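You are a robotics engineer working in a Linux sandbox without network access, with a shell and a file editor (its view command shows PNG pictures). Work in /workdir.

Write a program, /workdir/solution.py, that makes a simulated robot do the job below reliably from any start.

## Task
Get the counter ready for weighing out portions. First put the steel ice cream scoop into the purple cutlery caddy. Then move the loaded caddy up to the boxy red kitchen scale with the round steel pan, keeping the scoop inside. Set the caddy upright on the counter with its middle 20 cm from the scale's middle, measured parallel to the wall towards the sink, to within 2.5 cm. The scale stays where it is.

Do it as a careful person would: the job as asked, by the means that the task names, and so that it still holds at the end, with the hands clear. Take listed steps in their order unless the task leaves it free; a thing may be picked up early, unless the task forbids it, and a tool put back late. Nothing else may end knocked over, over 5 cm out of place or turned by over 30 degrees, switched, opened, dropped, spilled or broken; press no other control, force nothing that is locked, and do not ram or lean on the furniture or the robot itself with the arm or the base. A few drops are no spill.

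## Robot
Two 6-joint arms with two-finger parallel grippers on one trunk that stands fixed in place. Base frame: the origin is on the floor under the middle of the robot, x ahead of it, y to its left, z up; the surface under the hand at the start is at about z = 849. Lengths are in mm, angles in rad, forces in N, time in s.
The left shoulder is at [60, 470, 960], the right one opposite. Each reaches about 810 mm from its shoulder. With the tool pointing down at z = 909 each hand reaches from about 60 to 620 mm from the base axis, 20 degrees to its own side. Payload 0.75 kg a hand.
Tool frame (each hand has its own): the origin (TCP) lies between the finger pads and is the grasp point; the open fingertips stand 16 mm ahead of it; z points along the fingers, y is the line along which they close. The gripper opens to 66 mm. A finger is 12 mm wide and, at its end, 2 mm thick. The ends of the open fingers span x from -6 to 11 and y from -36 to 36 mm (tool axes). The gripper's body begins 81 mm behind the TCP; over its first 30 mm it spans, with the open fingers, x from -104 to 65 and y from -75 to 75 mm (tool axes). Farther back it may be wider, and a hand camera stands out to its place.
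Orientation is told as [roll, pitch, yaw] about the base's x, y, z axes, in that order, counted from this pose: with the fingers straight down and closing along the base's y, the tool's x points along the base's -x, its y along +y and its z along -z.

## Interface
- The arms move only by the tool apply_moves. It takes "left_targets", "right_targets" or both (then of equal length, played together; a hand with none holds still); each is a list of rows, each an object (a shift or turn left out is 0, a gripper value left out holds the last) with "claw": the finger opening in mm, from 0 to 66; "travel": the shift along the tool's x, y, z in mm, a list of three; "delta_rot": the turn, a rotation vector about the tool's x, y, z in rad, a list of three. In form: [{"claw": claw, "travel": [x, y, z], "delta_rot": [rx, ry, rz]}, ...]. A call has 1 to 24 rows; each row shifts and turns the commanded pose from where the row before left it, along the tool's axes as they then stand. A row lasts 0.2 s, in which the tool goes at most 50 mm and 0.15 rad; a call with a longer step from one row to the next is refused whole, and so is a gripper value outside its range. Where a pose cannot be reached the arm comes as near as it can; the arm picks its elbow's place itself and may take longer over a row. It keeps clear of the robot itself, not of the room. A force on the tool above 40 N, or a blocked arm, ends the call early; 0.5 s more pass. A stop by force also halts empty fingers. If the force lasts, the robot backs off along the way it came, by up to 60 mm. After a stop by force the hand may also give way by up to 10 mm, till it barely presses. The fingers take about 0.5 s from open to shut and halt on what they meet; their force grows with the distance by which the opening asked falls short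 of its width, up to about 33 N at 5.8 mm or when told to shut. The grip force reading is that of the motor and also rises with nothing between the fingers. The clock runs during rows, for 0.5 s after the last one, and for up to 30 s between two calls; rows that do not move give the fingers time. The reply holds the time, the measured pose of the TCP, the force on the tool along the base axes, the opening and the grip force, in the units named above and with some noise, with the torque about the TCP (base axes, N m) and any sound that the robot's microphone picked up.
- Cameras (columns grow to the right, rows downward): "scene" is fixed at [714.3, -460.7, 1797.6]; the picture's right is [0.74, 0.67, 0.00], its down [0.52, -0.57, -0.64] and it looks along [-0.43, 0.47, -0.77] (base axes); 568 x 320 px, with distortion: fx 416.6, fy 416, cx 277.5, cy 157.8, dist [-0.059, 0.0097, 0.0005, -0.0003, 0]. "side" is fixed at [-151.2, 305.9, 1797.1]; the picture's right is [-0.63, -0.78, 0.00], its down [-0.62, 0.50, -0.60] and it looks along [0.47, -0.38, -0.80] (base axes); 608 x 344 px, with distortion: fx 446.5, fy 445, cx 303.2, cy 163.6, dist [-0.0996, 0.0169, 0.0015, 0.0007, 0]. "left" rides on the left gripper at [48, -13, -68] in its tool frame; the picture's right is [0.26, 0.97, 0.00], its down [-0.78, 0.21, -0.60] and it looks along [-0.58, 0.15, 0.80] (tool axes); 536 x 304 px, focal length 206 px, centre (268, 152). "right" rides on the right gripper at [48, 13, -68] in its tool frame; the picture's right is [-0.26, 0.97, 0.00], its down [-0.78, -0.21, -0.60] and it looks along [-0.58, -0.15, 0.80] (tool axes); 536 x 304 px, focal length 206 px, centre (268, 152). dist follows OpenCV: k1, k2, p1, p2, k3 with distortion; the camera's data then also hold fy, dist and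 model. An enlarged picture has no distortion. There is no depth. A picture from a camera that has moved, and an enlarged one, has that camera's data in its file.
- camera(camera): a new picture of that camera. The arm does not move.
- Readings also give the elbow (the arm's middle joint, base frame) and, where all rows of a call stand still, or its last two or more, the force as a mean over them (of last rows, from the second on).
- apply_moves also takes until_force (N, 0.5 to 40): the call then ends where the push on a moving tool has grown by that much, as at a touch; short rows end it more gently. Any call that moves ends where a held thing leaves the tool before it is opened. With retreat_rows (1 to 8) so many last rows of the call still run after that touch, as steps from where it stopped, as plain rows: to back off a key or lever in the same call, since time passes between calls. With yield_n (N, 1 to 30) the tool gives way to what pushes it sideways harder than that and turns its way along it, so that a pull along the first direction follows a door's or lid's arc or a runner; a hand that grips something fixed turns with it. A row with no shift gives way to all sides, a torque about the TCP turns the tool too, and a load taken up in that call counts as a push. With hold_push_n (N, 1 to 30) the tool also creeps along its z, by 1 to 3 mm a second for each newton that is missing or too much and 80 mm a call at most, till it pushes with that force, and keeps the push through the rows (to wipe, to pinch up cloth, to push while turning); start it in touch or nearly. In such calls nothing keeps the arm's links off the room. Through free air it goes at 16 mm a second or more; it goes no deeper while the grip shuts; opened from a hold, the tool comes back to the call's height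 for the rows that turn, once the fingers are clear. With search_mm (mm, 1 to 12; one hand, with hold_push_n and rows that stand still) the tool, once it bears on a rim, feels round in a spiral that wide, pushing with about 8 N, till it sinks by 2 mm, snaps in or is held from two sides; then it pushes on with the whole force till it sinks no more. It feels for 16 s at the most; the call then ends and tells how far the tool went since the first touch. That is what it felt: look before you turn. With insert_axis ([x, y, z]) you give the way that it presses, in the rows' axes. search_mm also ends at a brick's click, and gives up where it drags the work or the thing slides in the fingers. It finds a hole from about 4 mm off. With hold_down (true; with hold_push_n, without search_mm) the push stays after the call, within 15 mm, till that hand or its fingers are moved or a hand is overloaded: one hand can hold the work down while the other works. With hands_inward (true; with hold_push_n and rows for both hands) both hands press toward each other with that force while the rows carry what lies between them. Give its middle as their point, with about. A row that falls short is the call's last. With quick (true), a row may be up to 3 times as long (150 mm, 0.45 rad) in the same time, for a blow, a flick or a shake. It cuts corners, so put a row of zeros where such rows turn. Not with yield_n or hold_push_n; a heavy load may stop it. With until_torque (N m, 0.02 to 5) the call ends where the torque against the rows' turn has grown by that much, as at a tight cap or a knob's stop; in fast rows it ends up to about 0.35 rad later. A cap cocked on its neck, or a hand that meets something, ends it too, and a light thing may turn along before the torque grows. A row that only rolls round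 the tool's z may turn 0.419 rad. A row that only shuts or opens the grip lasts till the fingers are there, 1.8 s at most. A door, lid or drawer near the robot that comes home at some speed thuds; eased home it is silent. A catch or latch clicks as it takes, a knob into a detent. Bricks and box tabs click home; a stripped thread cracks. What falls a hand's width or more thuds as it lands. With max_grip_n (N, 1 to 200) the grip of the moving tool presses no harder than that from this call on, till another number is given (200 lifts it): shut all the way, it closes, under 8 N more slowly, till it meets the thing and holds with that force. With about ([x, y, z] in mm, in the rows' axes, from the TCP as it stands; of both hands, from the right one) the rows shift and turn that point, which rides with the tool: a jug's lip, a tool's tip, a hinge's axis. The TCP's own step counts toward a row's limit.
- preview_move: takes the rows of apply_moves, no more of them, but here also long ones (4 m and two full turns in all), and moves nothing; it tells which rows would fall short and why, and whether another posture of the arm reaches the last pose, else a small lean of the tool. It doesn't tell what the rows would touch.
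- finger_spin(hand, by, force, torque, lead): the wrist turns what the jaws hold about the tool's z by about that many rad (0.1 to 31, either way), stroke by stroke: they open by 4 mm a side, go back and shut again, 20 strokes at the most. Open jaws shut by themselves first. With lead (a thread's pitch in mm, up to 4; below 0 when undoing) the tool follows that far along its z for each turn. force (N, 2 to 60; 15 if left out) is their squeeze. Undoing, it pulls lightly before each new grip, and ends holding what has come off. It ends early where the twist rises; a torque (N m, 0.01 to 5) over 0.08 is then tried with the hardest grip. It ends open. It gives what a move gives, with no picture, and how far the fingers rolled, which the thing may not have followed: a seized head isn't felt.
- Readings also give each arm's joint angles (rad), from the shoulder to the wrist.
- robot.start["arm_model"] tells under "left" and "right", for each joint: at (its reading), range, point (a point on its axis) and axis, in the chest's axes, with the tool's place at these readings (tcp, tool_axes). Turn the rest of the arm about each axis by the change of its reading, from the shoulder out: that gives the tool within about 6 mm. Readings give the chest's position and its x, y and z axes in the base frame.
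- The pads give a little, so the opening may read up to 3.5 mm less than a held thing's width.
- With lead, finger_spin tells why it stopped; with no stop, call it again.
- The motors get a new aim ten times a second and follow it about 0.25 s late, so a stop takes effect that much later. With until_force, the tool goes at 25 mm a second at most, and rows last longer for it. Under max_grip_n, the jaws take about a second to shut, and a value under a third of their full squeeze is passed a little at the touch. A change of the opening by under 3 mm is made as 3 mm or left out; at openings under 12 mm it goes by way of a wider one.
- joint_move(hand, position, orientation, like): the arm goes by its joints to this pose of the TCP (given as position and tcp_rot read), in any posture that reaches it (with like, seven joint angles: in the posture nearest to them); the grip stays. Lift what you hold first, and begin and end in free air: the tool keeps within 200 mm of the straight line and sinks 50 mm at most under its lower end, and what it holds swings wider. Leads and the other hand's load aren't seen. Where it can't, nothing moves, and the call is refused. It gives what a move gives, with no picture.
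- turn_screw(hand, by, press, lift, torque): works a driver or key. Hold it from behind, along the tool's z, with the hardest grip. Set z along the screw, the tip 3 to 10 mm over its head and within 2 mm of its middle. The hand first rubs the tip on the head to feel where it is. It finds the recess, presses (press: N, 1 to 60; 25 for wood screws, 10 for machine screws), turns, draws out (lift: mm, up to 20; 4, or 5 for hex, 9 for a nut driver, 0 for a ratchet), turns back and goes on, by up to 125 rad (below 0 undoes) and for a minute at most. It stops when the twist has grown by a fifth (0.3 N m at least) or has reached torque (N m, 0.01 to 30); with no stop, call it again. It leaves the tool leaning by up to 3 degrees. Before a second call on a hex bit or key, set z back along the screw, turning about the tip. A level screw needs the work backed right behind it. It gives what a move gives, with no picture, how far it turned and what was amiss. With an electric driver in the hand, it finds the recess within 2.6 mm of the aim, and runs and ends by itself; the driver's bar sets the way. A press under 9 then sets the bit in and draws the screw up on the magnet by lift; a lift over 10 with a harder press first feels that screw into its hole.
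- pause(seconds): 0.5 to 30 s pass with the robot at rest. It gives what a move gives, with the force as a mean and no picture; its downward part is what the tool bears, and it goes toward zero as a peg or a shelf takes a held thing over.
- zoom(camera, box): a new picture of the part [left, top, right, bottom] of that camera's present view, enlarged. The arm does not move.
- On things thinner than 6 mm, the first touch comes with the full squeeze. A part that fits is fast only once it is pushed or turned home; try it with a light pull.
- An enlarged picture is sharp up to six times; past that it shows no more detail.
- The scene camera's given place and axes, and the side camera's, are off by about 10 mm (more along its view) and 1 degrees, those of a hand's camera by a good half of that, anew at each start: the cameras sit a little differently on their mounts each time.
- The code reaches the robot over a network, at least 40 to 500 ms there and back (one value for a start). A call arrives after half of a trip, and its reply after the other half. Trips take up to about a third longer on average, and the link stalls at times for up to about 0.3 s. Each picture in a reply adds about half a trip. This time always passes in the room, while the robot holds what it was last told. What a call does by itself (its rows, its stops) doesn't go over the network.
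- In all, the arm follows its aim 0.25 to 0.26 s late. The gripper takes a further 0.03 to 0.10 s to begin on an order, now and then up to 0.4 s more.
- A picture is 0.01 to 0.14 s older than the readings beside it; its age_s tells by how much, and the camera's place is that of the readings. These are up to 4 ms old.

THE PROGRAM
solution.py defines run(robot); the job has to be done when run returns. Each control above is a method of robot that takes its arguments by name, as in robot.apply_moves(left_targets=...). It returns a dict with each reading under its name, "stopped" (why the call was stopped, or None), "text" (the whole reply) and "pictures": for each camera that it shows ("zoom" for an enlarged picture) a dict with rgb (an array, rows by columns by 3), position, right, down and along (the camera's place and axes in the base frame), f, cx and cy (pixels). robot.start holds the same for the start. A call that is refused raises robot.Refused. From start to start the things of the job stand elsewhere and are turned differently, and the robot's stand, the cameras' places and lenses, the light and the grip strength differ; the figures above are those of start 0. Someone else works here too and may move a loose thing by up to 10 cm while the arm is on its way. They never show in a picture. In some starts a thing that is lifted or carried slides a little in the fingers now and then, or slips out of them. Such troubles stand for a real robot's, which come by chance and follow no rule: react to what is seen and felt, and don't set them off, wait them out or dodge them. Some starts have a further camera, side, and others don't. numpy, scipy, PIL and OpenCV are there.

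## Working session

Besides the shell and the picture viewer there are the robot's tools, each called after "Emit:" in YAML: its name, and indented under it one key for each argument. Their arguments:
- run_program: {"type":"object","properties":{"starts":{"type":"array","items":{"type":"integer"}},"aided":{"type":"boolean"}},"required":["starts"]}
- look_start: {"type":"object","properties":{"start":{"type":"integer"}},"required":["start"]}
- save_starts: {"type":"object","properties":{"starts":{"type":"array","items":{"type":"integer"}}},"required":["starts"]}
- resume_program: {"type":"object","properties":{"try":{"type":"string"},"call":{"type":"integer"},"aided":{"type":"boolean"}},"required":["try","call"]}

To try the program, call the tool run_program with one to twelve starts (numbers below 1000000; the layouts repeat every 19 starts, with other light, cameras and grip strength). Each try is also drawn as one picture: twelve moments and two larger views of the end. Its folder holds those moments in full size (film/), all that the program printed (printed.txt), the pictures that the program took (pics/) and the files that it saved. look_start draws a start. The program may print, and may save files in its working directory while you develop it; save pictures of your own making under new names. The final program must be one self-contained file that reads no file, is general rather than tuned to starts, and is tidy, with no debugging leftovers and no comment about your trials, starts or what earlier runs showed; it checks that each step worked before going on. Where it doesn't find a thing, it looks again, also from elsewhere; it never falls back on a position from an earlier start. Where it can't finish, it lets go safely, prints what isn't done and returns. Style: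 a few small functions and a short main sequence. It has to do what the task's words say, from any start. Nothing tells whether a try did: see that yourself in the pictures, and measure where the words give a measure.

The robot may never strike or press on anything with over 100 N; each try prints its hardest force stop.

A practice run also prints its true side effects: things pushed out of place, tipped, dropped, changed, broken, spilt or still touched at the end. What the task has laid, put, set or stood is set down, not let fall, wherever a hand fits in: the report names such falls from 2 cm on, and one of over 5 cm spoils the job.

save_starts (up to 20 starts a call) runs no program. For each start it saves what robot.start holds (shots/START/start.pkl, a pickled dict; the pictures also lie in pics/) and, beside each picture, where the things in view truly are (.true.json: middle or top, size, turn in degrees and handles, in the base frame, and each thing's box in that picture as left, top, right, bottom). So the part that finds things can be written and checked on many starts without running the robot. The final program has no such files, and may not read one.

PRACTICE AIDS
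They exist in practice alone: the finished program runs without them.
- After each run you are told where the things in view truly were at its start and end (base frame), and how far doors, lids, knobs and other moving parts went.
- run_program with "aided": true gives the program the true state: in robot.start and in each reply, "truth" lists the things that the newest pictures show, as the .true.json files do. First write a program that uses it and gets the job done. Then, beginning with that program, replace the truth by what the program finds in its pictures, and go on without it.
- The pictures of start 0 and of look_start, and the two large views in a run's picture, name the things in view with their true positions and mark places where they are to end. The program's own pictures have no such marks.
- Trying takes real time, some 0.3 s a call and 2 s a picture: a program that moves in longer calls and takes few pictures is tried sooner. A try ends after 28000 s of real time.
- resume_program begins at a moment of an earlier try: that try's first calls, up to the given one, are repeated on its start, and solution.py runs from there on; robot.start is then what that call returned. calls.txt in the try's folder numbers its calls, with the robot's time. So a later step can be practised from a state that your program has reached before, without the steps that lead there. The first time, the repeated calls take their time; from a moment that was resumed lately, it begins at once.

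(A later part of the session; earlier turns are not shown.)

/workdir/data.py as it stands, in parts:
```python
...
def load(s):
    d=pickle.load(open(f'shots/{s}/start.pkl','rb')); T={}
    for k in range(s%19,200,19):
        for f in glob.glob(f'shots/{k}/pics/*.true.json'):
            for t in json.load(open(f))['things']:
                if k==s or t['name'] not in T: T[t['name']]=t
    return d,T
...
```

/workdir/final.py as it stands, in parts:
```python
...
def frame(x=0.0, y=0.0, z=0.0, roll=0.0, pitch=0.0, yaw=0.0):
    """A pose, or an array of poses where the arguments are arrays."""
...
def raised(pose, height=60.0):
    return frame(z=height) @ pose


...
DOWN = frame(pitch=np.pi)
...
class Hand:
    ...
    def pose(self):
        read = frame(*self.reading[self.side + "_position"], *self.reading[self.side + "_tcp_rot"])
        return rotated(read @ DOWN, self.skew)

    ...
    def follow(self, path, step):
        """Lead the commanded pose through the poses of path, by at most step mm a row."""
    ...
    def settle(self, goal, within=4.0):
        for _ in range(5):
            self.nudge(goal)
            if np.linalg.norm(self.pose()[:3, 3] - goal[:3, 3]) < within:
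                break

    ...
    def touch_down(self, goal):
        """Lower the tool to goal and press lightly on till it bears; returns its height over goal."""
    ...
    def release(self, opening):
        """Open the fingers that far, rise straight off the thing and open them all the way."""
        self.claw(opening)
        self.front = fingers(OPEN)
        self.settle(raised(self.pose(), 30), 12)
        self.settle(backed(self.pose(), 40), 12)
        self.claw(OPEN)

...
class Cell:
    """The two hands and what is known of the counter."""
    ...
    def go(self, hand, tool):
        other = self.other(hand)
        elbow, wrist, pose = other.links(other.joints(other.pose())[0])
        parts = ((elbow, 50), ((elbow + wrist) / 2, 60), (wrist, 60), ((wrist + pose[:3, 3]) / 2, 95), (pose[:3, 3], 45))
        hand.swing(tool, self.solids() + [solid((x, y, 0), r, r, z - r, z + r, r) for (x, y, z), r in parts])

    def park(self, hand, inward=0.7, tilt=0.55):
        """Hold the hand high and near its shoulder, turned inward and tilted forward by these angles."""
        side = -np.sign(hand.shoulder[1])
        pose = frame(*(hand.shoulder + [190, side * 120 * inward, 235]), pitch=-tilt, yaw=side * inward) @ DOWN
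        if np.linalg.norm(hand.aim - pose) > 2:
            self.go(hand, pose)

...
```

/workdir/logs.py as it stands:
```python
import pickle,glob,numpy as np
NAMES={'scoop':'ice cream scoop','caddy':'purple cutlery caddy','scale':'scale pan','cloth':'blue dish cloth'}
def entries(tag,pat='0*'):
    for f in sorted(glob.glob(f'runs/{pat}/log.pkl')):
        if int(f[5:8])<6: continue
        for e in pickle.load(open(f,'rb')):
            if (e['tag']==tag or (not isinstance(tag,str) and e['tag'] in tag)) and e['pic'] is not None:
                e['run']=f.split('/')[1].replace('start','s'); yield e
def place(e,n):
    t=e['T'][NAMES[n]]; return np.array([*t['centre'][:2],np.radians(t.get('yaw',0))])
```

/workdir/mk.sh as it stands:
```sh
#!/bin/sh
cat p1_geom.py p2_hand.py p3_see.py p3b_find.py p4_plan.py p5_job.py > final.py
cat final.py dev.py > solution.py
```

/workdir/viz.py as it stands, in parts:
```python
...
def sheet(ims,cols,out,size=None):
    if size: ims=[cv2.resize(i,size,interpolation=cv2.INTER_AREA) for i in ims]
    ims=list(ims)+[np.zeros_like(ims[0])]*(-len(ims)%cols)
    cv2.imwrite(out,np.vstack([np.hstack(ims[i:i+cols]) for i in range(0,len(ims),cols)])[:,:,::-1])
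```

```bash
cd /workdir; echo == 6; cut -c1-150 runs/010_start6/log.txt | head -60; echo == 3;  cut -c1-150 runs/010_start3/log.txt
```

```text
== 6
4 survey edge 426.0 ('caddy',('e',[0,-5,-1])) ('cloth',('e',[21,2,-2])) ('scale',('e',[0,4,4]))
6 look scale right scale (('e',[-6,4,-1]),'sh0.90 c11')
9 look caddy left caddy (('e',[-6,4,0]),'sh0.98 c8')
11 over scoop left scoop 0.48 ('e',[13,-6,-5])
13 look scoop left scoop 0.71 ('e',[-3,10,-3])
plan left [-62,0,6] [0,-0.17,-0.98] x [-1,0,0] None
15 look scoop left scoop 0.68 ('e',[3,2,-3])
18 pick_scoop left scoop 0.35 ('e',[0,45,175])
18 PRINT Trying again: the scoop no longer lies where it was seen
20 look caddy left caddy (('e',[-2,5,0]),'sh0.97 c7')
22 look scoop left scoop 0.65 ('e',[0,6,1])
plan left [-62,0,3] [0,0,-1] x [-1,0,0] None
24 look scoop left scoop 0.75 ('e',[-2,8,-3])
27 pick_scoop left scoop 0.61 ('e',[-5,34,-2])
29 pick_scoop l claw 56 w56.0 [360,29,902] lag-3 S[376,81,862] y83 t1 C[552,62,915] y0 t0
35 pick_scoop touch 5
36 pick_scoop l claw 0 w26.0 [356,26,870] lag2 S[370,83,862] y79 t4 C[552,62,915] y0 t0
41 aim_scoop left held 0.30 swing -3 ('bowl-caddy',[-19,-10])
41 aim_scoop left caddy (('e',[-2,-2,-1]),'sh0.02 c69')
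45 look caddy right caddy (('e',[-7,-5,1]),'sh0.98 c6')
50 aim_scoop left held 0.40 swing -1 ('bowl-caddy',[-24,-24])
50 aim_scoop left caddy (('e',[11,-17,2]),'sh0.07 c45')
54 look caddy right caddy (('e',[-6,-5,1]),'sh0.98 c6')
59 aim_scoop left held 0.29 swing -3 ('bowl-caddy',[-17,-19])
59 aim_scoop left caddy (('e',[-6,-19,0]),'sh0.03 c67')
63 look caddy right caddy (('e',[-7,-5,1]),'sh0.98 c7')
68 aim_scoop left held 0.32 swing -3 ('bowl-caddy',[-23,-28])
68 aim_scoop left caddy (('e',[-6,-36,1]),'sh0.04 c74')
72 look caddy right caddy (('e',[-5,-6,0]),'sh0.98 c6')
77 aim_scoop left held 0.30 swing -2 ('bowl-caddy',[-21,-26])
77 aim_scoop left caddy (('e',[27,-44,4]),'sh0.05 c54')
81 look caddy right caddy (('e',[-4,-5,1]),'sh0.98 c7')
87 aim_scoop left held 0.30 swing -2 ('bowl-caddy',[-18,-25])
87 aim_scoop left caddy (('e',[29,-39,4]),'sh0.04 c55')
91 look caddy right caddy (('e',[-4,-6,0]),'sh0.98 c6')
96 aim_scoop left held 0.36 swing -1 ('bowl-caddy',[-25,-24])
96 aim_scoop left caddy (('e',[11,-13,1]),'sh0.07 c43')
100 look caddy right caddy (('e',[-7,-5,1]),'sh0.98 c6')
108 lay_scoop touch 5
109 lay_scoop l claw 50 w49.1 [355,29,870] lag8 S[372,88,862] y79 t0 C[552,62,915] y0 t0
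113 PRINT Trying again: the scoop couldn't be brought over the caddy
115 look caddy left caddy (('e',[-6,4,-1]),'sh0.98 c9')
117 look scoop left scoop 0.71 ('e',[0,10,1])
plan left [-62,0,3] [0,0,-1] x [-1,0,0] None
119 look scoop left scoop 0.67 ('e',[0,22,-3])
122 pick_scoop left scoop 0.59 ('e',[0,30,-1])
124 pick_scoop l claw 56 w55.9 [355,52,908] lag5 S[372,88,862] y79 t0 C[552,62,915] y0 t0
128 pick_scoop touch 6
129 pick_scoop l claw 0 w26.4 [358,51,870] lag14 S[370,89,862] y77 t1 C[552,62,915] y0 t0
138 aim_scoop left held 0.35 swing -2 ('bowl-caddy',[-24,-13])
138 aim_scoop left caddy None
142 look caddy right caddy (('e',[-4,-8,0]),'sh0.98 c5')
147 aim_scoop left held 0.32 swing -2 ('bowl-caddy',[-17,-33])
147 aim_scoop left caddy (('e',[-5,-54,-1]),'sh0.03 c80')
151 look caddy right caddy (('e',[-6,-5,1]),'sh0.97 c6')
156 aim_scoop left held 0.40 swing -1 ('bowl-caddy',[-21,-28])
156 aim_scoop left caddy (('e',[-7,-48,-1]),'sh0.02 c82')
160 look caddy right caddy (('e',[-5,-8,0]),'sh0.98 c5')
169 aim_scoop left held 0.32 swing -2 ('bowl-caddy',[-14,-25])
169 aim_scoop left caddy (('e',[-6,-34,-1]),'sh0.02 c75')
== 3
4 survey edge 254.0 ('cloth',('e',[2,-3,1])) ('scale',('e',[-1,2,0])) ('caddy',('e',[2,0,1]))
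6 look scale right scale (('e',[-8,1,0]),'sh0.93 c8')
8 look caddy right caddy (('e',[4,0,2]),'sh0.96 c7')
10 over scoop left scoop 0.46 ('e',[-53,-604,-21])
12 look scoop right scoop 0.37 ('e',[-107,-578,-25])
14 over scoop right scoop 0.49 ('e',[-2,5,-3])
16 look scoop left scoop 0.63 ('e',[-6,11,-1])
plan right [-62,0,6] [0.5,0,-0.87] x [-1,0,0] None
19 look scoop right scoop 0.54 ('e',[-40,-31,155])
27 pick_scoop right scoop 0.19 ('e',[-60,-76,141])
27 PRINT Trying again: the scoop no longer lies where it was seen
29 STOP stopped in row 7 (right hand): the force on the tool passed its limit at 48 N (the reading [1.2,-2.7,0.9] [-3.1,-0.3,5.3]
29 PRINT Trying again: stopped in row 7 (right hand): the force on the tool passed its limit at 48 N (the readings are from after the stop); the comma
31 look caddy right caddy (('e',[-7,-6,0]),'sh0.97 c6')
34 look scoop left scoop 0.61 ('e',[-4,11,-1])
plan right [-62,0,6] [0.64,0,-0.77] x [-1,0,-1] None
37 look scoop right scoop 0.48 ('e',[-10,-1,3])
39 over scoop right scoop 0.46 ('e',[-2,-1,-3])
41 look scoop right scoop 0.58 ('e',[10,-1,-1])
44 pick_scoop right scoop 0.53 ('e',[-2,26,0])
46 pick_scoop r claw 56 w56.1 [344,68,915] lag-1 S[307,122,862] y117 t0 C[556,-76,915] y0 t0
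50 pick_scoop touch 8
51 pick_scoop r claw 0 w26.4 [347,65,876] lag8 S[309,123,862] y119 t2 C[556,-76,915] y0 t0
57 aim_scoop right held 0.65 swing 3 ('bowl-caddy',[-2,-9])
57 aim_scoop right caddy (('e',[5,6,4]),'sh0.52 c22')
60 aim_scoop right held 0.61 swing 4 ('bowl-caddy',[3,-1])
60 aim_scoop right caddy (('e',[5,7,3]),'sh0.46 c19')
66 insert_scoop touch 4
67 insert_scoop r claw 45 w45.0 [545,-77,1010] lag10 S[554,-68,927] y-13 t129 C[556,-76,915] y0 t0
74 look caddy right caddy (('e',[1,2,1]),'sh0.95 c7')
74 look caddy right caddy (('e',[1,2,1]),'sh0.95 c7')
74 look caddy right handle 0.10 [38,41,1021] S[555,-66,927] y-15 t129 C[556,-76,915] y0 t0
76 scoop_is_in_caddy right caddy (('e',[4,1,2]),'sh0.95 c7')
76 scoop_is_in_caddy right handle 0.09 [56,41,1022] S[555,-66,927] y-15 t129 C[556,-76,915] y0 t0
79 scoop_is_in_caddy left caddy (('e',[2,-2,1]),'sh0.98 c5')
79 scoop_is_in_caddy left handle 0.73 [-56,22,986] S[555,-66,927] y-15 t129 C[556,-76,915] y0 t0
82 way_to_goal right pair [-34,-138] c16 ('true',[-39,-138])
85 way_to_goal left pair [-26,-137] c20 ('true',[-39,-138])
plan right [0,-44,967] [0.5,-0,-0.87] x [1,0,0] [-30,-138,-20]
89 move_caddy right caddy (('e',[6,6,1]),'sh0.94 c7')
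90 move_caddy r claw 44 w44.0 [542,-117,1027] lag5 S[555,-66,927] y-15 t129 C[556,-76,915] y0 t0
95 move_caddy r claw 0 w2.2 [565,-114,968] lag10 S[554,-58,926] y-16 t129 C[556,-70,915] y2 t0
108 move_caddy touch 1
109 move_caddy r claw 36 w36.3 [518,-249,967] lag2 S[532,-193,926] y-35 t129 C[529,-205,915] y-18 t0
115 look caddy right caddy (('e',[-4,-3,0]),'sh0.94 c6')
115 look caddy right caddy (('e',[-3,-3,0]),'sh0.94 c6')
115 look caddy right handle 0.05 [55,-45,1013] S[532,-193,926] y-35 t129 C[529,-205,915] y-18 t0
117 scoop_is_in_caddy right caddy (('e',[-5,-3,0]),'sh0.94 c6')
117 scoop_is_in_caddy right handle 0.05 [-34,-36,1003] S[532,-193,926] y-35 t129 C[529,-205,915] y-18 t0
119 scoop_is_in_caddy right caddy (('e',[-8,-1,0]),'sh0.97 c6')
119 scoop_is_in_caddy right handle 0.44 [-64,20,998] S[532,-193,926] y-35 t129 C[529,-205,915] y-18 t0
121 way_to_goal right pair [-10,-8] c21 ('true',[-12,-9])
123 way_to_goal right pair [-9,-8] c14 ('true',[-12,-9])
124 PRINT Done.
```

```bash
cd /workdir; grep -E "PRINT|STOP|claw|plan|touch" runs/010_start6/log.txt | cut -c1-150 | sed -n 12,90p; echo; grep -vE "look caddy" runs/010_start4/log.txt | cut -c1-140
```

```text
128 pick_scoop touch 6
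129 pick_scoop l claw 0 w26.4 [358,51,870] lag14 S[370,89,862] y77 t1 C[552,62,915] y0 t0
217 lay_scoop touch 5
218 lay_scoop l claw 50 w48.9 [352,50,871] lag20 S[370,89,862] y74 t1 C[552,62,915] y0 t0
222 PRINT Trying again: the scoop couldn't be brought over the caddy
plan left [-62,0,5] [0.26,0,-0.97] x [-1,0,0] None
234 pick_scoop l claw 56 w56.0 [343,41,912] lag-3 S[370,89,862] y74 t1 C[552,62,915] y0 t0
241 pick_scoop touch 1
242 pick_scoop l claw 0 w26.1 [343,38,868] lag15 S[367,91,862] y71 t3 C[552,62,915] y0 t0
331 lay_scoop touch 0
332 lay_scoop l claw 50 w49.3 [348,40,868] lag19 S[367,96,862] y72 t0 C[552,62,915] y0 t0
336 PRINT Trying again: the scoop couldn't be brought over the caddy
plan left [-62,0,5] [0.26,0,-0.97] x [-1,0,0] None
348 pick_scoop l claw 56 w56.0 [341,45,908] lag-3 S[367,96,862] y72 t0 C[552,62,915] y0 t0
355 pick_scoop touch 1
356 pick_scoop l claw 0 w26.2 [344,42,868] lag17 S[367,96,862] y72 t1 C[552,62,915] y0 t0
446 lay_scoop touch 0
447 lay_scoop l claw 50 w49.1 [340,45,868] lag23 S[367,100,862] y71 t0 C[552,62,915] y0 t0
451 PRINT Trying again: the scoop couldn't be brought over the caddy
plan left [-62,0,5] [0.26,0,-0.97] x [-1,0,0] None
462 pick_scoop l claw 56 w55.9 [340,53,909] lag22 S[367,100,862] y71 t0 C[552,62,915] y0 t0
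467 pick_scoop touch 0
468 pick_scoop l claw 0 w26.4 [338,53,868] lag30 S[363,102,862] y69 t1 C[552,62,915] y0 t0
559 lay_scoop touch 0
560 lay_scoop l claw 50 w49.7 [340,54,867] lag36 S[363,105,862] y70 t1 C[552,62,915] y0 t0
564 PRINT Trying again: the scoop couldn't be brought over the caddy
plan left [-62,0,5] [0.26,0,-0.97] x [-1,0,0] None
577 pick_scoop l claw 56 w56.0 [334,55,912] lag12 S[363,105,862] y70 t1 C[552,62,915] y0 t0
583 pick_scoop touch 0
584 pick_scoop l claw 0 w26.2 [332,51,868] lag39 S[360,106,862] y68 t1 C[552,62,915] y0 t0
670 lay_scoop touch -0
671 lay_scoop l claw 50 w48.8 [330,54,868] lag46 S[360,110,862] y69 t0 C[552,62,915] y0 t0
675 PRINT Trying again: the scoop couldn't be brought over the caddy
plan left [-62,0,5] [0.26,0,-0.97] x [-1,0,0] None
687 pick_scoop l claw 56 w55.9 [331,63,907] lag26 S[360,110,862] y69 t0 C[552,62,915] y0 t0
694 pick_scoop touch 1
695 pick_scoop l claw 0 w26.2 [335,62,868] lag45 S[360,111,862] y69 t1 C[552,62,915] y0 t0
747 lay_scoop touch 47
748 lay_scoop l claw 50 w50.3 [97,-43,913] lag146 S[136,20,846] y62 t1 C[552,62,915] y0 t0
756 PRINT Trying again: the scoop's bowl doesn't show in the hand
plan left [-62,0,5] [0.26,0,-0.97] x [-1,0,0] None
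777 STOP stopped in row 15 (left hand): the force on the tool passed its limit at 40 N (the reading [4.2,-2.7,3.4] [0.5,0.1,0.8]
777 PRINT Trying again: stopped in row 15 (left hand): the force on the tool passed its limit at 40 N (the readings are from after the stop); the comm
835 PRINT Trying again: the scoop wasn't found
892 PRINT Trying again: the scoop wasn't found
952 PRINT Trying again: the scoop wasn't found
1011 PRINT Trying again: the scoop wasn't found
1071 PRINT Trying again: the scoop wasn't found
1072 PRINT The scoop isn't in the caddy,and the caddy isn't at the scale.

5 survey edge 374.0 ('caddy',('e',[-8,4,1])) ('scale',('e',[-3,6,-1])) ('cloth',('e',[50,21,0]))
7 look scale right scale (('e',[-6,5,0]),'sh0.89 c13')
11 over scoop left scoop 0.74 ('e',[10,-2,-1])
13 look scoop right scoop 0.60 ('e',[0,-22,-1])
plan left [-20,0,6] [-0.64,0,-0.77] x [1,0,-1] [[474,0.5],[61.5,0.9]]
16 look scoop left scoop 0.71 ('e',[8,-6,-1])
19 pick_scoop left scoop 0.34 ('e',[16,-10,-4])
19 PRINT Trying again: the scoop no longer lies where it was seen
24 look scoop right scoop 0.59 ('e',[2,-10,-1])
plan left [-20,0,6] [-0.64,0,-0.77] x [1,0,-1] [[474,0.5],[125.5,0.9]]
27 look scoop left scoop 0.70 ('e',[10,-8,-1])
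33 pick_scoop left scoop 0.35 ('e',[19,-12,-4])
33 PRINT Trying again: the scoop no longer lies where it was seen
38 look scoop right scoop 0.57 ('e',[6,-10,-1])
plan left [-20,0,6] [-0.64,0,-0.77] x [1,0,-1] [[474,0.5],[65.1,0.9]]
41 look scoop left scoop 0.70 ('e',[2,-4,-1])
47 pick_scoop left scoop 0.37 ('e',[17,-12,-1])
52 pick_scoop l claw 56 w56.0 [639,111,915] lag-4 S[619,123,862] y145 t0 C[598,-142,915] y0 t0
56 pick_scoop touch 2
57 pick_scoop l claw 0 w26.6 [642,111,870] lag8 S[623,129,862] y148 t12 C[598,-142,915] y0 t0
66 lay_scoop touch -5
67 lay_scoop l claw 50 w50.3 [464,46,864] lag11 S[476,72,862] y64 t1 C[598,-142,915] y0 t0
77 look scoop left scoop 0.64 ('e',[10,-1,-4])
plan right [-62,0,6] [0.5,0,-0.87] x [-1,0,0] None
80 look scoop right scoop 0.63 ('e',[4,1,0])
83 pick_scoop right scoop 0.64 ('e',[14,6,-1])
85 pick_scoop r claw 56 w56.0 [460,19,918] lag5 S[476,72,862] y64 t1 C[598,-142,915] y0 t0
89 pick_scoop touch -2
90 pick_scoop r claw 0 w26.5 [459,16,866] lag12 S[475,73,862] y62 t1 C[598,-142,915] y0 t0
91 STOP stopped in row 6 (right hand): the held thing left the tool; the commanded pose is now the [0.2,-0.5,1.6] [-5.1,-5.6,-2]
91 PRINT Trying again: stopped in row 6 (right hand): the held thing left the tool; the commanded pose is now the measured one
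92 let_go r claw 0 w0.0 [454,10,900] lag0 S[468,66,862] y64 t1 C[598,-142,915] y0 t0
101 look scoop left scoop 0.54 ('e',[10,-1,-8])
plan right [-62,0,6] [0.5,0,-0.87] x [-1,0,0] None
104 look scoop right scoop 0.64 ('e',[2,-5,0])
107 pick_scoop right scoop 0.64 ('e',[16,6,-1])
109 pick_scoop r claw 56 w55.9 [447,5,913] lag6 S[468,66,862] y64 t1 C[598,-142,915] y0 t0
114 pick_scoop touch -2
115 pick_scoop r claw 0 w26.5 [448,5,866] lag18 S[467,67,862] y63 t1 C[598,-142,915] y0 t0
121 aim_scoop right held 0.51 swing -0 ('bowl-caddy',[-23,4])
121 aim_scoop right caddy (('e',[14,-6,1]),'sh0.80 c12')
125 aim_scoop right held 0.54 swing -2 ('bowl-caddy',[-7,3])
125 aim_scoop right caddy (('e',[11,-6,1]),'sh0.82 c7')
132 insert_scoop touch 1
133 insert_scoop r claw 45 w44.9 [590,-150,1003] lag18 S[603,-139,923] y-153 t71 C[601,-141,915] y-1 t0
141 way_to_goal right pair [-58,-97] c13 ('true',[-59,-101])
144 way_to_goal left pair [-63,-72] c29 ('true',[-59,-101])
147 way_to_goal right pair [-58,-101] c16 ('true',[-59,-101])
plan right [-20,-44,967] [0.5,-0,-0.87] x [1,0,0] [-58,-99,-45]
151 move_caddy right caddy (('e',[4,-10,0]),'sh0.83 c6')
152 move_caddy r claw 44 w44.0 [562,-187,1025] lag13 S[603,-139,923] y-153 t71 C[601,-141,915] y-1 t0
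157 move_caddy r claw 0 w2.0 [584,-195,966] lag15 S[603,-139,923] y-152 t71 C[601,-140,915] y-1 t0
171 move_caddy touch -1
172 move_caddy r claw 36 w36.1 [505,-266,966] lag6 S[554,-235,923] y164 t71 C[552,-234,915] y-45 t0
180 way_to_goal right pair [-9,-6] c20 ('true',[-10,-8])
182 way_to_goal right pair [-8,-8] c17 ('true',[-10,-8])
183 PRINT Done.
```

View /workdir/runs/010_start6/film.png

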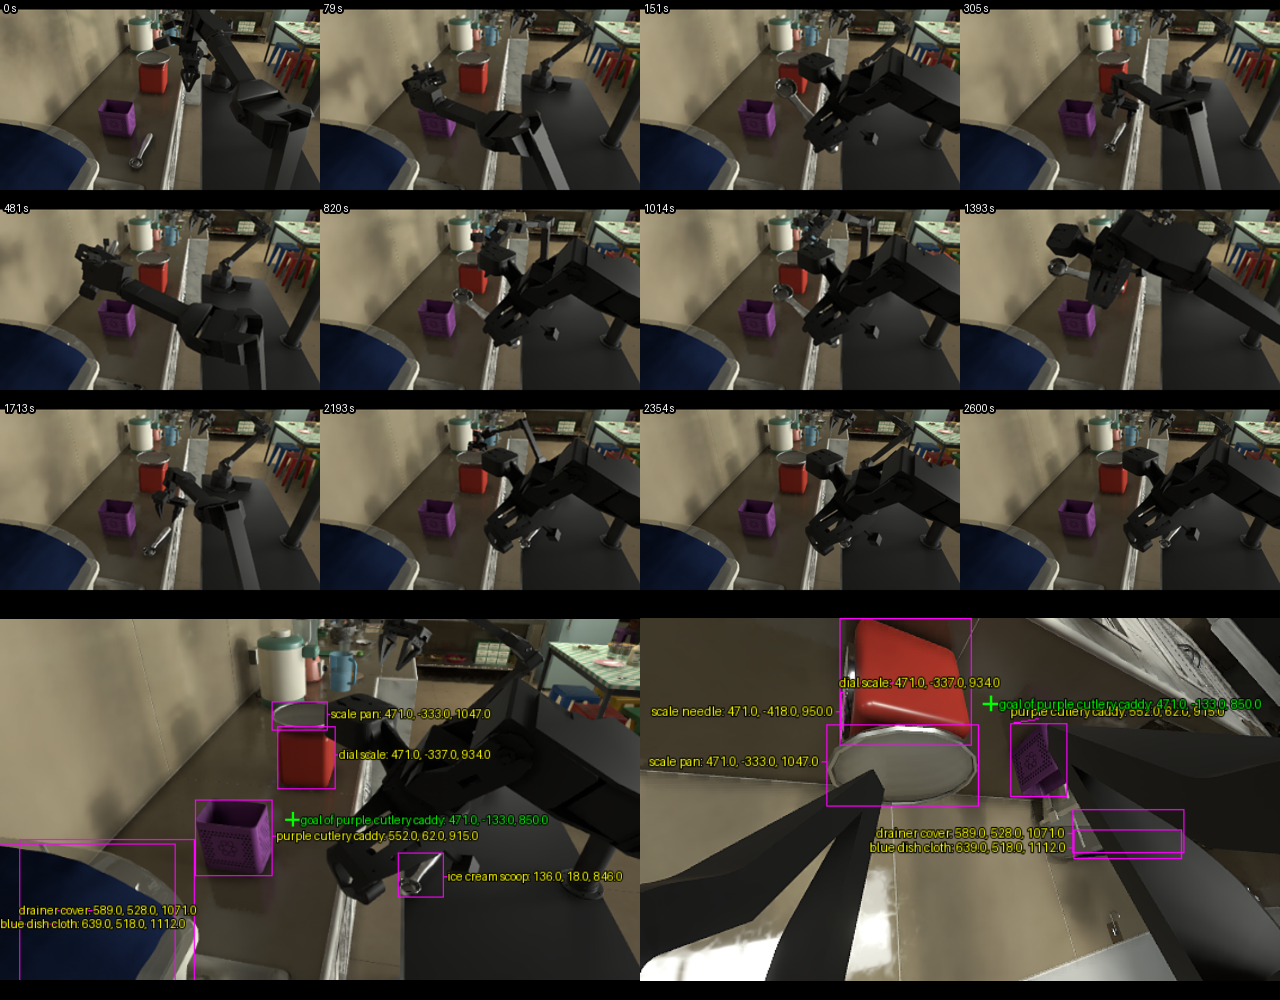

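```bash
cd /workdir; sed -n '696,750p' runs/010_start6/calls.txt | cut -c1-220; ls runs/010_start6; grep -E "^(69[6-9]|7[0-4][0-9]) " runs/010_start6/log.txt | cut -c1-120
```

```text
696 1756.5 s apply_moves
697 1758.1 s apply_moves
698 1762.1 s apply_moves
699 1763.3 s apply_moves
700 1767.9 s apply_moves
701 1769.2 s apply_moves
702 1770.6 s apply_moves
703 1772.0 s apply_moves
704 1773.3 s apply_moves
705 1773.8 s camera
706 1775.5 s apply_moves
707 1779.9 s apply_moves
708 1780.3 s camera
709 1785.1 s apply_moves
710 1786.6 s apply_moves
711 1787.9 s apply_moves
712 1790.2 s apply_moves
713 1791.6 s apply_moves
714 1793.0 s apply_moves
715 1794.3 s apply_moves
716 1795.8 s apply_moves
717 1796.3 s camera
718 1802.8 s apply_moves
719 1804.9 s apply_moves
720 1808.5 s apply_moves
721 1809.0 s camera
722 1813.0 s apply_moves
723 1819.2 s apply_moves
724 1822.0 s apply_moves
725 1824.3 s apply_moves
726 1825.7 s apply_moves
727 1827.0 s apply_moves
728 1828.5 s apply_moves
729 1829.9 s apply_moves
730 1830.3 s camera
731 1836.2 s apply_moves
732 1837.4 s apply_moves
733 1840.2 s apply_moves
734 1841.5 s apply_moves
735 1842.9 s apply_moves
736 1844.3 s apply_moves
737 1845.7 s apply_moves
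738 1847.2 s apply_moves
739 1848.6 s apply_moves
740 1850.8 s apply_moves
741 1853.0 s apply_moves
742 1855.2 s apply_moves
743 1857.4 s apply_moves
744 1859.5 s apply_moves
745 1861.7 s apply_moves
746 1863.9 s apply_moves
747 1866.1 s apply_moves
748 1867.9 s apply_moves
749 1869.8 s apply_moves
750 1871.2 s apply_moves
calls.txt
film
film.png
forces.pkl
log.pkl
log.txt
pics
printed.txt
solution.py
705 aim_scoop left held 0.39 swing -4 ('bowl-caddy',[-189,-130])
705 aim_scoop left caddy None
708 look caddy right caddy (('e',[-5,-4,1]),'sh0.97 c6')
717 aim_scoop left held 0.26 swing -16 ('bowl-caddy',[-173,-12])
717 aim_scoop left caddy None
721 look caddy right caddy (('e',[-5,-4,1]),'sh0.97 c6')
730 aim_scoop left held 0.21 swing -16 ('bowl-caddy',[-172,-30])
747 lay_scoop touch 47
748 lay_scoop l claw 50 w50.3 [97,-43,913] lag146 S[136,20,846] y62 t1 C[552,62,915] y0 t0
```

```bash
cd /workdir; grep -rhi "command" runs/00[1-5]*/printed.txt | cut -c1-600 | head -5; python - <<'E'
import pickle
d=pickle.load(open('shots/0/start.pkl','rb')); print(d.keys()); print(d['text'][:1500])
E
```

```text
STOPPED stopped in row 4 (left hand): the held thing left the tool; the commanded pose is now the measured one
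dict_keys(['stopped', 'text', 't', 'left_position', 'left_tcp_rot', 'left_contact_force', 'left_moment', 'left_width', 'left_finger_force', 'left_joint angles', 'left_elbow', 'right_position', 'right_tcp_rot', 'right_contact_force', 'right_moment', 'right_width', 'right_finger_force', 'right_joint angles', 'right_elbow', 'chest position', 'chest axes', 'pictures', 'arm_model'])
t: 0.0
left_position: [303.0, 185.1, 1189.9]
left_tcp_rot: [0.009, 0.007, 0.0]
left_contact_force: [-0.3, 0.2, 0.4]
left_moment: [0.0, -0.01, 0.01]
left_width: 66.0
left_finger_force: 0.1
left_joint angles: [0.866, 0.187, 0.0, 0.876, 0.0, 2.089, 0.864]
left_elbow: [133.9, 382.8, 1243.9]
right_position: [300.3, -470.3, 1158.4]
right_tcp_rot: [-0.002, 0.007, -0.002]
right_contact_force: [0.1, 0.9, -0.7]
right_moment: [-0.05, 0.03, 0.0]
right_width: 66.0
right_finger_force: 0.0
right_joint angles: [0.002, -0.337, 0.0, 1.585, -0.002, 1.901, 0.002]
right_elbow: [17.1, -470.0, 1262.8]
chest position: [-0.2, 0.1, 960.0]
chest axes: [[1.0, 0.0, 0.0], [0.0, 1.0, 0.0], [0.0, 0.0, 1.0]]
```

```bash
cd /workdir; cat > exp1.py <<'E'


def run(robot):
    cell=Cell(robot); h=cell.hands[0]; out=open('log.txt','w')
    def show(t):
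        p=h.pose(); d=Rotation.from_matrix(p[:3,:3]@h.aim[:3,:3].T).as_rotvec()
        print(t,np.round(p[:3,3]-h.aim[:3,3],1),np.round(np.degrees(d),2),round(h.reading['t'],1),file=out,flush=True)
    goal=frame(400,150,866,pitch=-0.3,yaw=-0.6)@DOWN
    cell.park(h); show('park')
    for k in range(4):
        cell.go(h,raised(goal,70)); show('hover')
        h.settle(raised(goal,45),8); show('settled')
        h.touch_down(goal); show('touched')
        if k==0: print(h.reading['text'],file=out)
        h.release(50); show('released')
        if k>=2:
            r=h.reading
            h.reading=robot.joint_move(hand='left',position=r['left_position'],orientation=r['left_tcp_rot'],like=r['left_joint angles'])
            h.aim=frame(*r['left_position'],*r['left_tcp_rot'])@DOWN
            show('sync'); 
            if k==2: print(h.reading['text'],file=out)
        cell.park(h); show('park')
    # out of reach and back
    far=frame(800,300,1000,pitch=-0.3)@DOWN
    try: h.follow(far,35)
    except Mishap as e: print(e,file=out)
    show('far'); print(h.reading['text'],file=out)
    cell.park(h); show('park')
E
cat final.py exp1.py > solution.py
```

```text
(no output)
```

Emit:
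run_program:
  starts: [0]
  aided: true

```text
start 0: the program crashed; ended at 104 s after 54 calls; force stops 1, the hardest at 40 N; side effects: drainer was pushed out of place; blue cloth was pushed out of place; picture: runs/011_start0/film.png
truly, at the start (base frame, mm): ice cream scoop middle [374.0, 267.0, 862.0], turned 11.0 degrees; purple cutlery caddy middle [336.0, 29.0, 915.0], turned 0.0 degrees; tiled counter top [540.0, -500.0, 850.0], turned 0.0 degrees; scale pan middle [420.0, -384.0, 1047.0], slid to -0.0 (shut -2.0, open 16.0); dial scale middle [420.0, -388.0, 934.0], turned 0.0 degrees
truly, at the end (base frame, mm): ice cream scoop middle [374.0, 267.0, 862.0], turned 11.0 degrees; purple cutlery caddy middle [336.0, 29.0, 915.0], turned 0.0 degrees; tiled counter top [540.0, -500.0, 850.0], turned 0.0 degrees; scale pan middle [420.0, -384.0, 1047.0], slid to -0.0 (shut -2.0, open 16.0); blue dish cloth middle [529.0, 592.0, 1111.0], its own corners [[381.0, 471.0, 1033.0], [660.0, 429.0, 1127.0], [704.0, 705.0, 1125.0], [423.0, 747.0, 1039.0]], 87% lying open; dial scale middle [420.0, -388.0, 934.0], turned 0.0 degrees; drainer cover middle [484.0, 610.0, 1071.0], turned to -0.0 degrees (shut 0.0, open 112.0); covered dish drainer middle [582.0, 595.0, 990.0], turned -8.0 degrees
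truly, parts that move: scale pan slides from -2 (shut) to 16 (open) mm: -0 at the start, -0 to -0 on the way, -0 at the end; drainer cover turns from 0 (shut) to 112 (open) degrees: -0 at the start, -0 to -0 on the way, -0 at the end
Traceback (most recent call last):
  File "solution.py", line 992, in run
    cell.park(h); show('park')
    ~~~~~~~~~^^^
  File "solution.py", line 714, in park
    self.go(hand, pose)
    ~~~~~~~^^^^^^^^^^^^
  File "solution.py", line 707, in go
    hand.swing(tool, self.solids() + [solid((x, y, 0), r, r, z - r, z + r, r) for (x, y, z), r in parts])
    ~~~~~~~~~~^^^^^^^^^^^^^^^^^^^^^^^^^^^^^^^^^^^^^^^^^^^^^^^^^^^^^^^^^^^^^^^^^^^^^^^^^^^^^^^^^^^^^^^^^^^
  File "solution.py", line 236, in swing
    self.follow(tools[best, 1:], 35 if self.width() > 40 else 25)
    ~~~~~~~~~~~^^^^^^^^^^^^^^^^^^^^^^^^^^^^^^^^^^^^^^^^^^^^^^^^^^
  File "solution.py", line 208, in follow
    self.send([{"travel": s.tolist(), "delta_rot": t.tolist()} for s, t in zip(shifts, twists)] + [{}])
    ~~~~~~~~~^^^^^^^^^^^^^^^^^^^^^^^^^^^^^^^^^^^^^^^^^^^^^^^^^^^^^^^^^^^^^^^^^^^^^^^^^^^^^^^^^^^^^^^^^^
  File "solution.py", line 193, in send
    raise Mishap(self.reading["stopped"])
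<run_path>.Mishap: stopped in row 5 (left hand): the force on the tool passed its limit at 40 N (the readings are from after the stop); the commanded pose is now the measured one
```

```bash
cd /workdir; ./mk.sh; grep -vE "^(right_|chest|left_(elbow|moment|finger|width|joint))" runs/011_start0/log.txt | cut -c1-500
```

```text
park [0.5 0.1 1.3] [-0.45  0.38  0.16] 2.6
hover [-0.1  2.5  2. ] [-0.22 -0.13  0.25] 6.2
settled [2.8 0.3 6.4] [-0.58 -0.36  0.09] 7.6
touched [ 1.4 -1.8 13.1] [-0.79 -0.57 -0.05] 14.2
t: 14.2
left_position: [399.4, 149.5, 868.1]
left_tcp_rot: [0.003, -0.305, -0.602]
left_contact_force: [-1.3, 3.1, 7.6]
left_mean force: [0.6, 0.75, 8.92]
left joints allow a turn about the tool's z of: [3.316, -2.793]
released [-2.8  2.6 -5.6] [1.17 1.42 0.03] 21.9
park [-2.3  0.1  9.5] [-0.67 -0.19  0.16] 25.6
hover [-3.2  3.2 11.3] [-0.13 -0.19  0.17] 29.1
settled [-0.1 -0.5 14.5] [-0.58 -0.65  0.02] 30.6
touched [ 0.4 -3.2 20.8] [-0.8  -0.5  -0.29] 39.0
released [-0.2  0.9  1.5] [1.1  1.33 0.15] 46.9
park [ 3.   2.1 15.5] [-0.56 -0.06  0.16] 50.5
hover [-2.1  2.8 15. ] [-0.23  0.15 -0.08] 54.0
settled [ 1.7 -1.2 19.7] [-0.7  -0.35 -0.06] 55.6
touched [ 1.  -2.3 26.5] [-0.72 -0.76  0.24] 62.1
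released [-2.   1.8  6.4] [1.18 1.34 0.17] 69.9
sync [ 0.   0.4 -1.1] [ 0.15  0.03 -0.08] 71.0
t: 71.0
left_position: [396.6, 151.1, 937.8]
left_tcp_rot: [0.002, -0.302, -0.592]
left_contact_force: [-1.1, 0.3, 3.6]
park [ 4.7 -0.5 -4.4] [ 0.44  0.68 -0.06] 74.7
hover [-3.   3.4 -5. ] [0.75 0.81 0.11] 78.3
settled [-1.   0.7 -0.4] [-0.02  0.36  0.04] 79.7
touched [-0.   0.2  3.5] [ 0.14  0.11 -0.22] 86.2
released [ -0.2   2.9 -13.9] [2.15 2.06 0.11] 94.0
sync [-0.2  0.1 -1.2] [0.11 0.06 0.02] 95.0
park [ 2.2 -1.9 -1.9] [ 0.44  0.83 -0.12] 98.5
far [-149.5   24.3   60.8] [ -1.07  -4.63 -10.65] 102.0
t: 102.0
left_position: [650.5, 324.3, 1060.8]
left_tcp_rot: [-0.012, -0.382, -0.182]
left_contact_force: [-13.3, 1.5, 7.4]
left hand out of reach, approached as far as the arm can: row 13 (row 13: the arm is stretched; short by 18.0 mm and 0.017 rad)
left joints allow a turn about the tool's z of: [2.967, -2.967]
```

```bash
cd /workdir; cat > t15.py <<'E'
from logs import *; from viz import *
ims=[]; seen={}
for e in entries('aim_scoop','01*'):
    seen[e['run']]=seen.get(e['run'],0)+1
    if seen[e['run']]>2 and not (e['run']=='010_s6' and e['call'] in(138,)): continue
    im=e['pic']['rgb'].copy(); cv2.putText(im,f"{e['run']} {e['call']}",(5,15),0,0.5,(255,255,0),1); ims.append(im)
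print(len(ims)); sheet(ims[:12],3,'v/a.png')
E
python t15.py
```

```text
10
```

View /workdir/v/a.png

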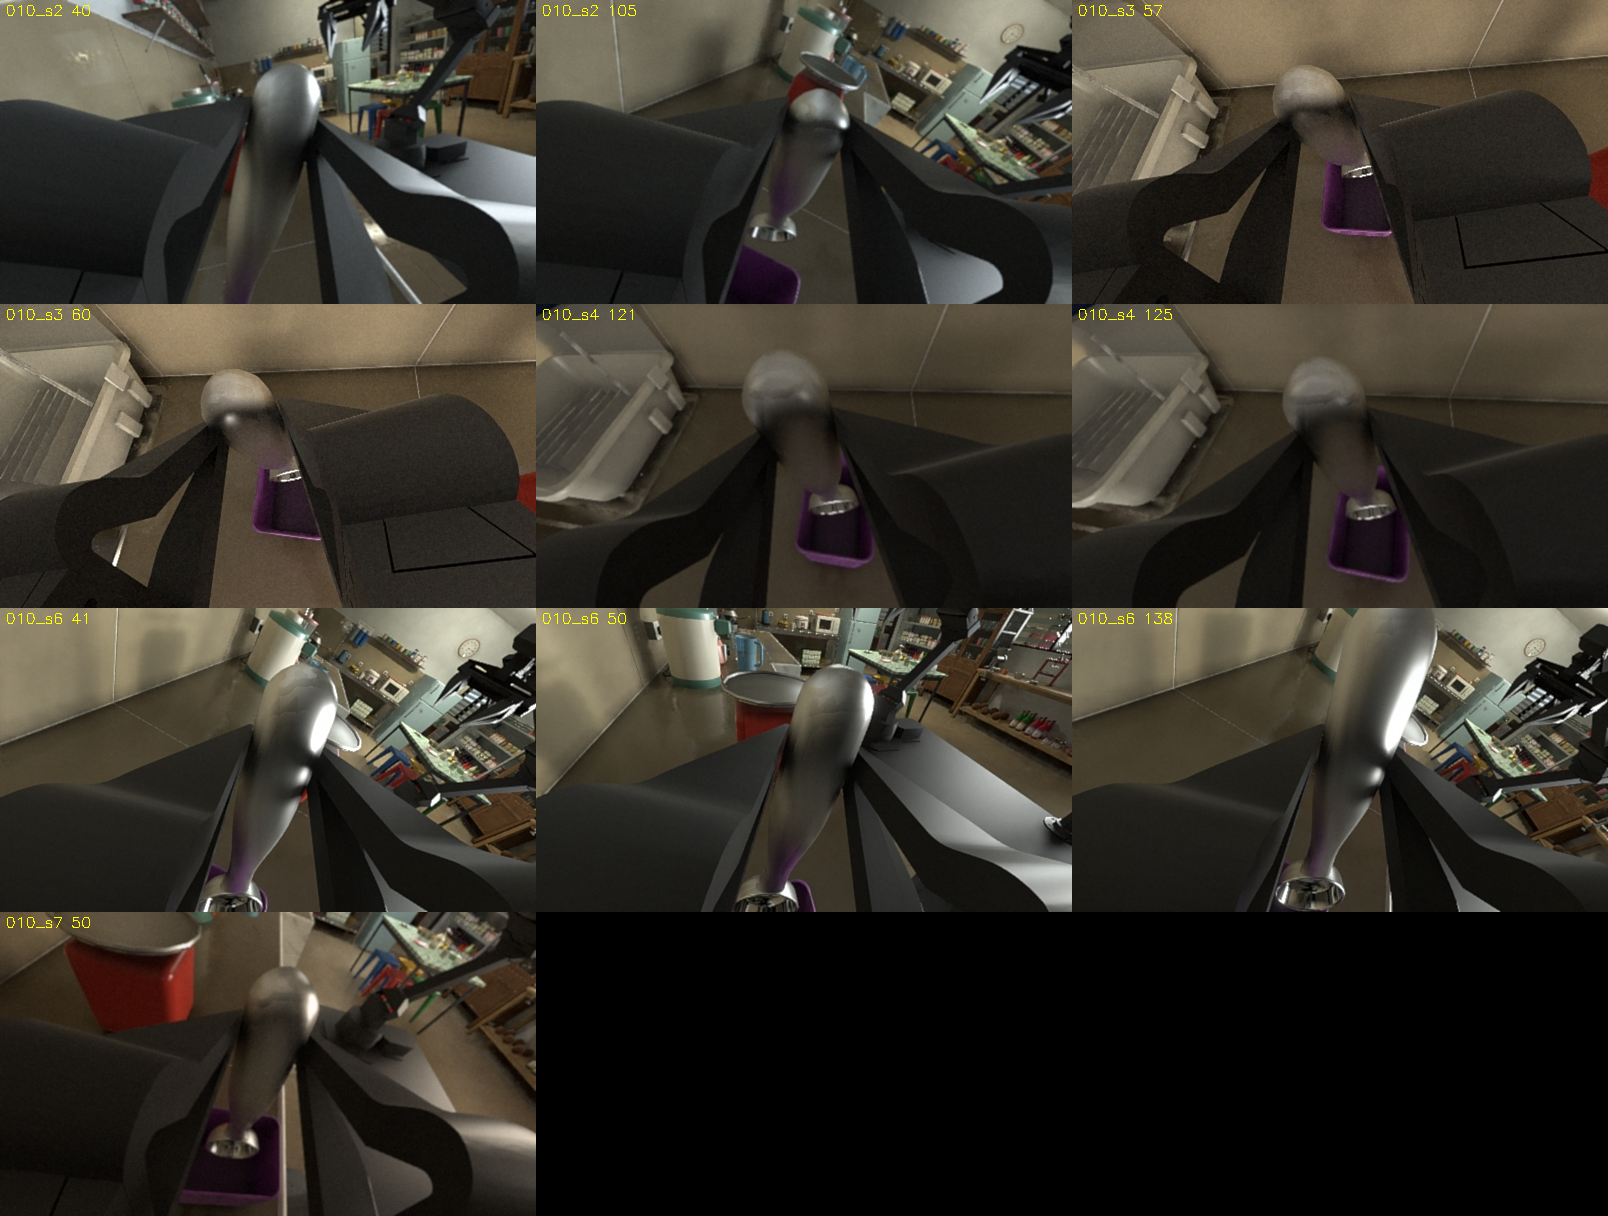

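```bash
cd /workdir; cat > show.py <<'E'
import sys,pickle,glob
from viz import *
ims=[]
for a in sys.argv[2:]:
    run,calls=a.split(':'); n,s=run.split('_'); L=pickle.load(open(f'runs/{int(n):03d}_start{s}/log.pkl','rb'))
    for c in calls.split(','):
        e=[e for e in L if e['call']==int(c)][0]
        im=cv2.resize(e['pic']['rgb'],(536,304)); cv2.putText(im,f"{run} {c} {e['tag']} {e['side']}",(5,298),0,0.5,(255,255,0),1); ims.append(im)
sheet(ims,int(sys.argv[1]),'v/a.png')
E
python show.py 3 10_5:38,60 10_4:19 10_3:10,12,19,27,37,74,76,115,117
```

```text
(no output)
```

View /workdir/v/a.png

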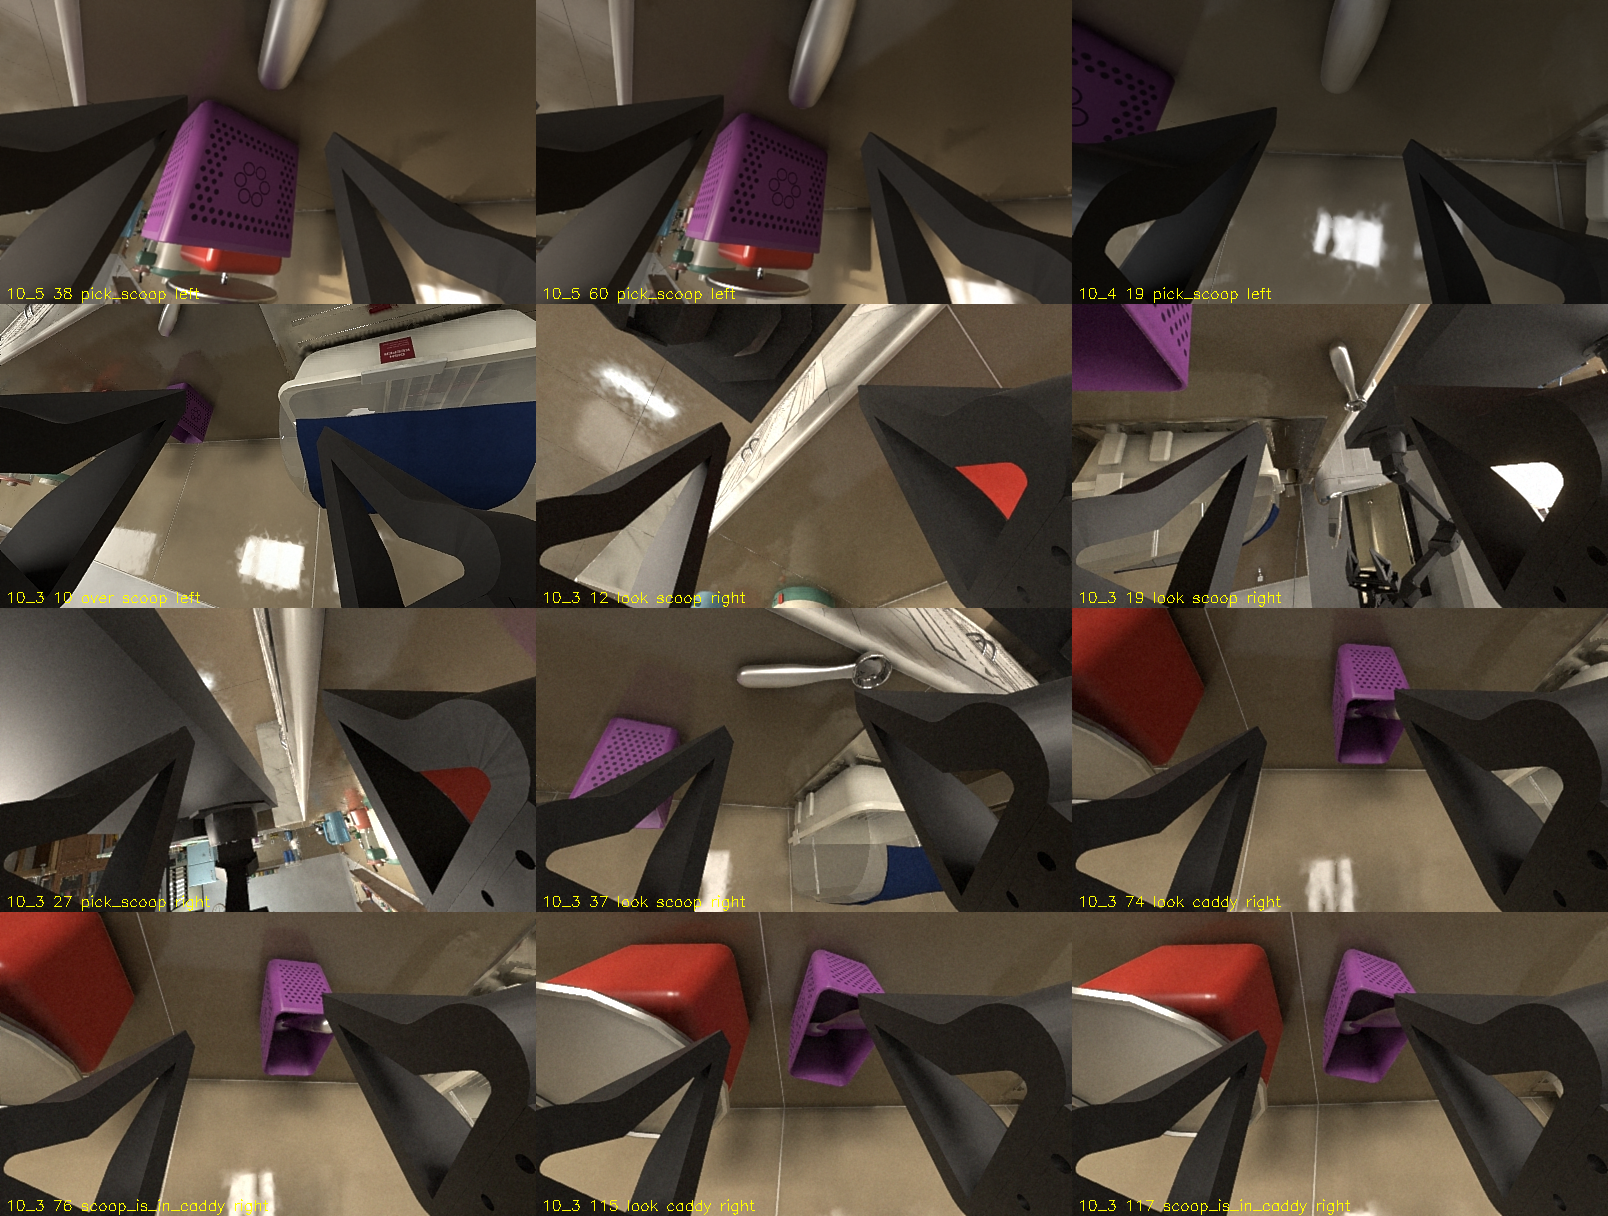

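```bash
cd /workdir; sed -n '19,31p' runs/010_start3/calls.txt; ls runs/010_start3/film; python - <<'E'
import pickle,numpy as np
F=pickle.load(open('runs/010_start3/forces.pkl','rb'))
for i,f in enumerate(F):
    if f[2]:
        for g in F[i-8:i+2]: print(np.round(g[0],2),g[1],bool(g[2]))
F=pickle.load(open('runs/010_start6/forces.pkl','rb'))
print()
for i,f in enumerate(F):
    if f[2]:
        for g in F[i-3:i+2]: print(np.round(g[0],2),g[1],bool(g[2]))
E
```

```text
19 35.1 s camera
20 40.9 s apply_moves
21 43.4 s apply_moves
22 44.2 s apply_moves
23 45.0 s apply_moves
24 45.7 s apply_moves
25 46.9 s apply_moves
26 47.9 s apply_moves
27 48.0 s camera
28 50.8 s apply_moves
29 52.7 s apply_moves
30 56.2 s apply_moves
31 56.3 s camera
00_0s.png
01_20s.png
02_35s.png
03_53s.png
04_68s.png
05_88s.png
06_103s.png
07_123s.png
08_140s.png
09_167s.png
10_187s.png
11_210s.png
[ 0.94  0.51  0.    1.46 -0.34  1.87  1.49] [-9.9, -13.9, -0.4] False
[ 1.3   1.13  0.    0.28 -0.21  2.14  2.74] [-4.2, -24.8, -11.7] False
[ 1.3   1.13  0.    0.28 -0.21  2.14  2.74] [-3.3, -22.8, -10.5] False
[ 1.3   1.13  0.    0.27 -0.21  2.14  2.74] [-2.6, -21.9, -10.5] False
[ 1.3   1.13  0.    0.28 -0.21  2.14  2.74] [1.1, -3.5, -9.6] False
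[ 1.3   1.13  0.    0.32 -0.21  2.14  2.74] [2.5, 1.6, -10.1] False
[ 1.3   1.12  0.    0.36 -0.2   2.15  2.75] [-3.9, -15.1, -11.6] False
[ 1.18  0.1   0.    2.22 -0.14  0.95  2.57] [4.2, 15.1, 2.2] False
[ 0.8   0.03  0.    2.23 -0.18  1.    1.77] [-3.1, -0.3, 5.3] True
[ 0.78  0.13  0.    1.21 -0.09  1.44  0.37] [-13.9, -12.4, -12.5] False

[0.33 0.18 0.   1.95 0.32 1.16 1.53] [-11.8, 4.9, 1.1] False
[-1.8  -1.13  0.    2.5   0.55  1.98 -1.25] [1.0, 7.6, 6.9] False
[-0.22 -0.84  0.    2.3   0.34  1.78 -0.55] [-8.0, -1.0, -10.0] False
[ 0.42  0.32  0.    1.89 -0.04  0.4   0.58] [4.2, -2.7, 3.4] True
[ 0.8   0.09  0.    1.26 -0.09  1.38  0.39] [-12.5, 12.3, -12.6] False
```

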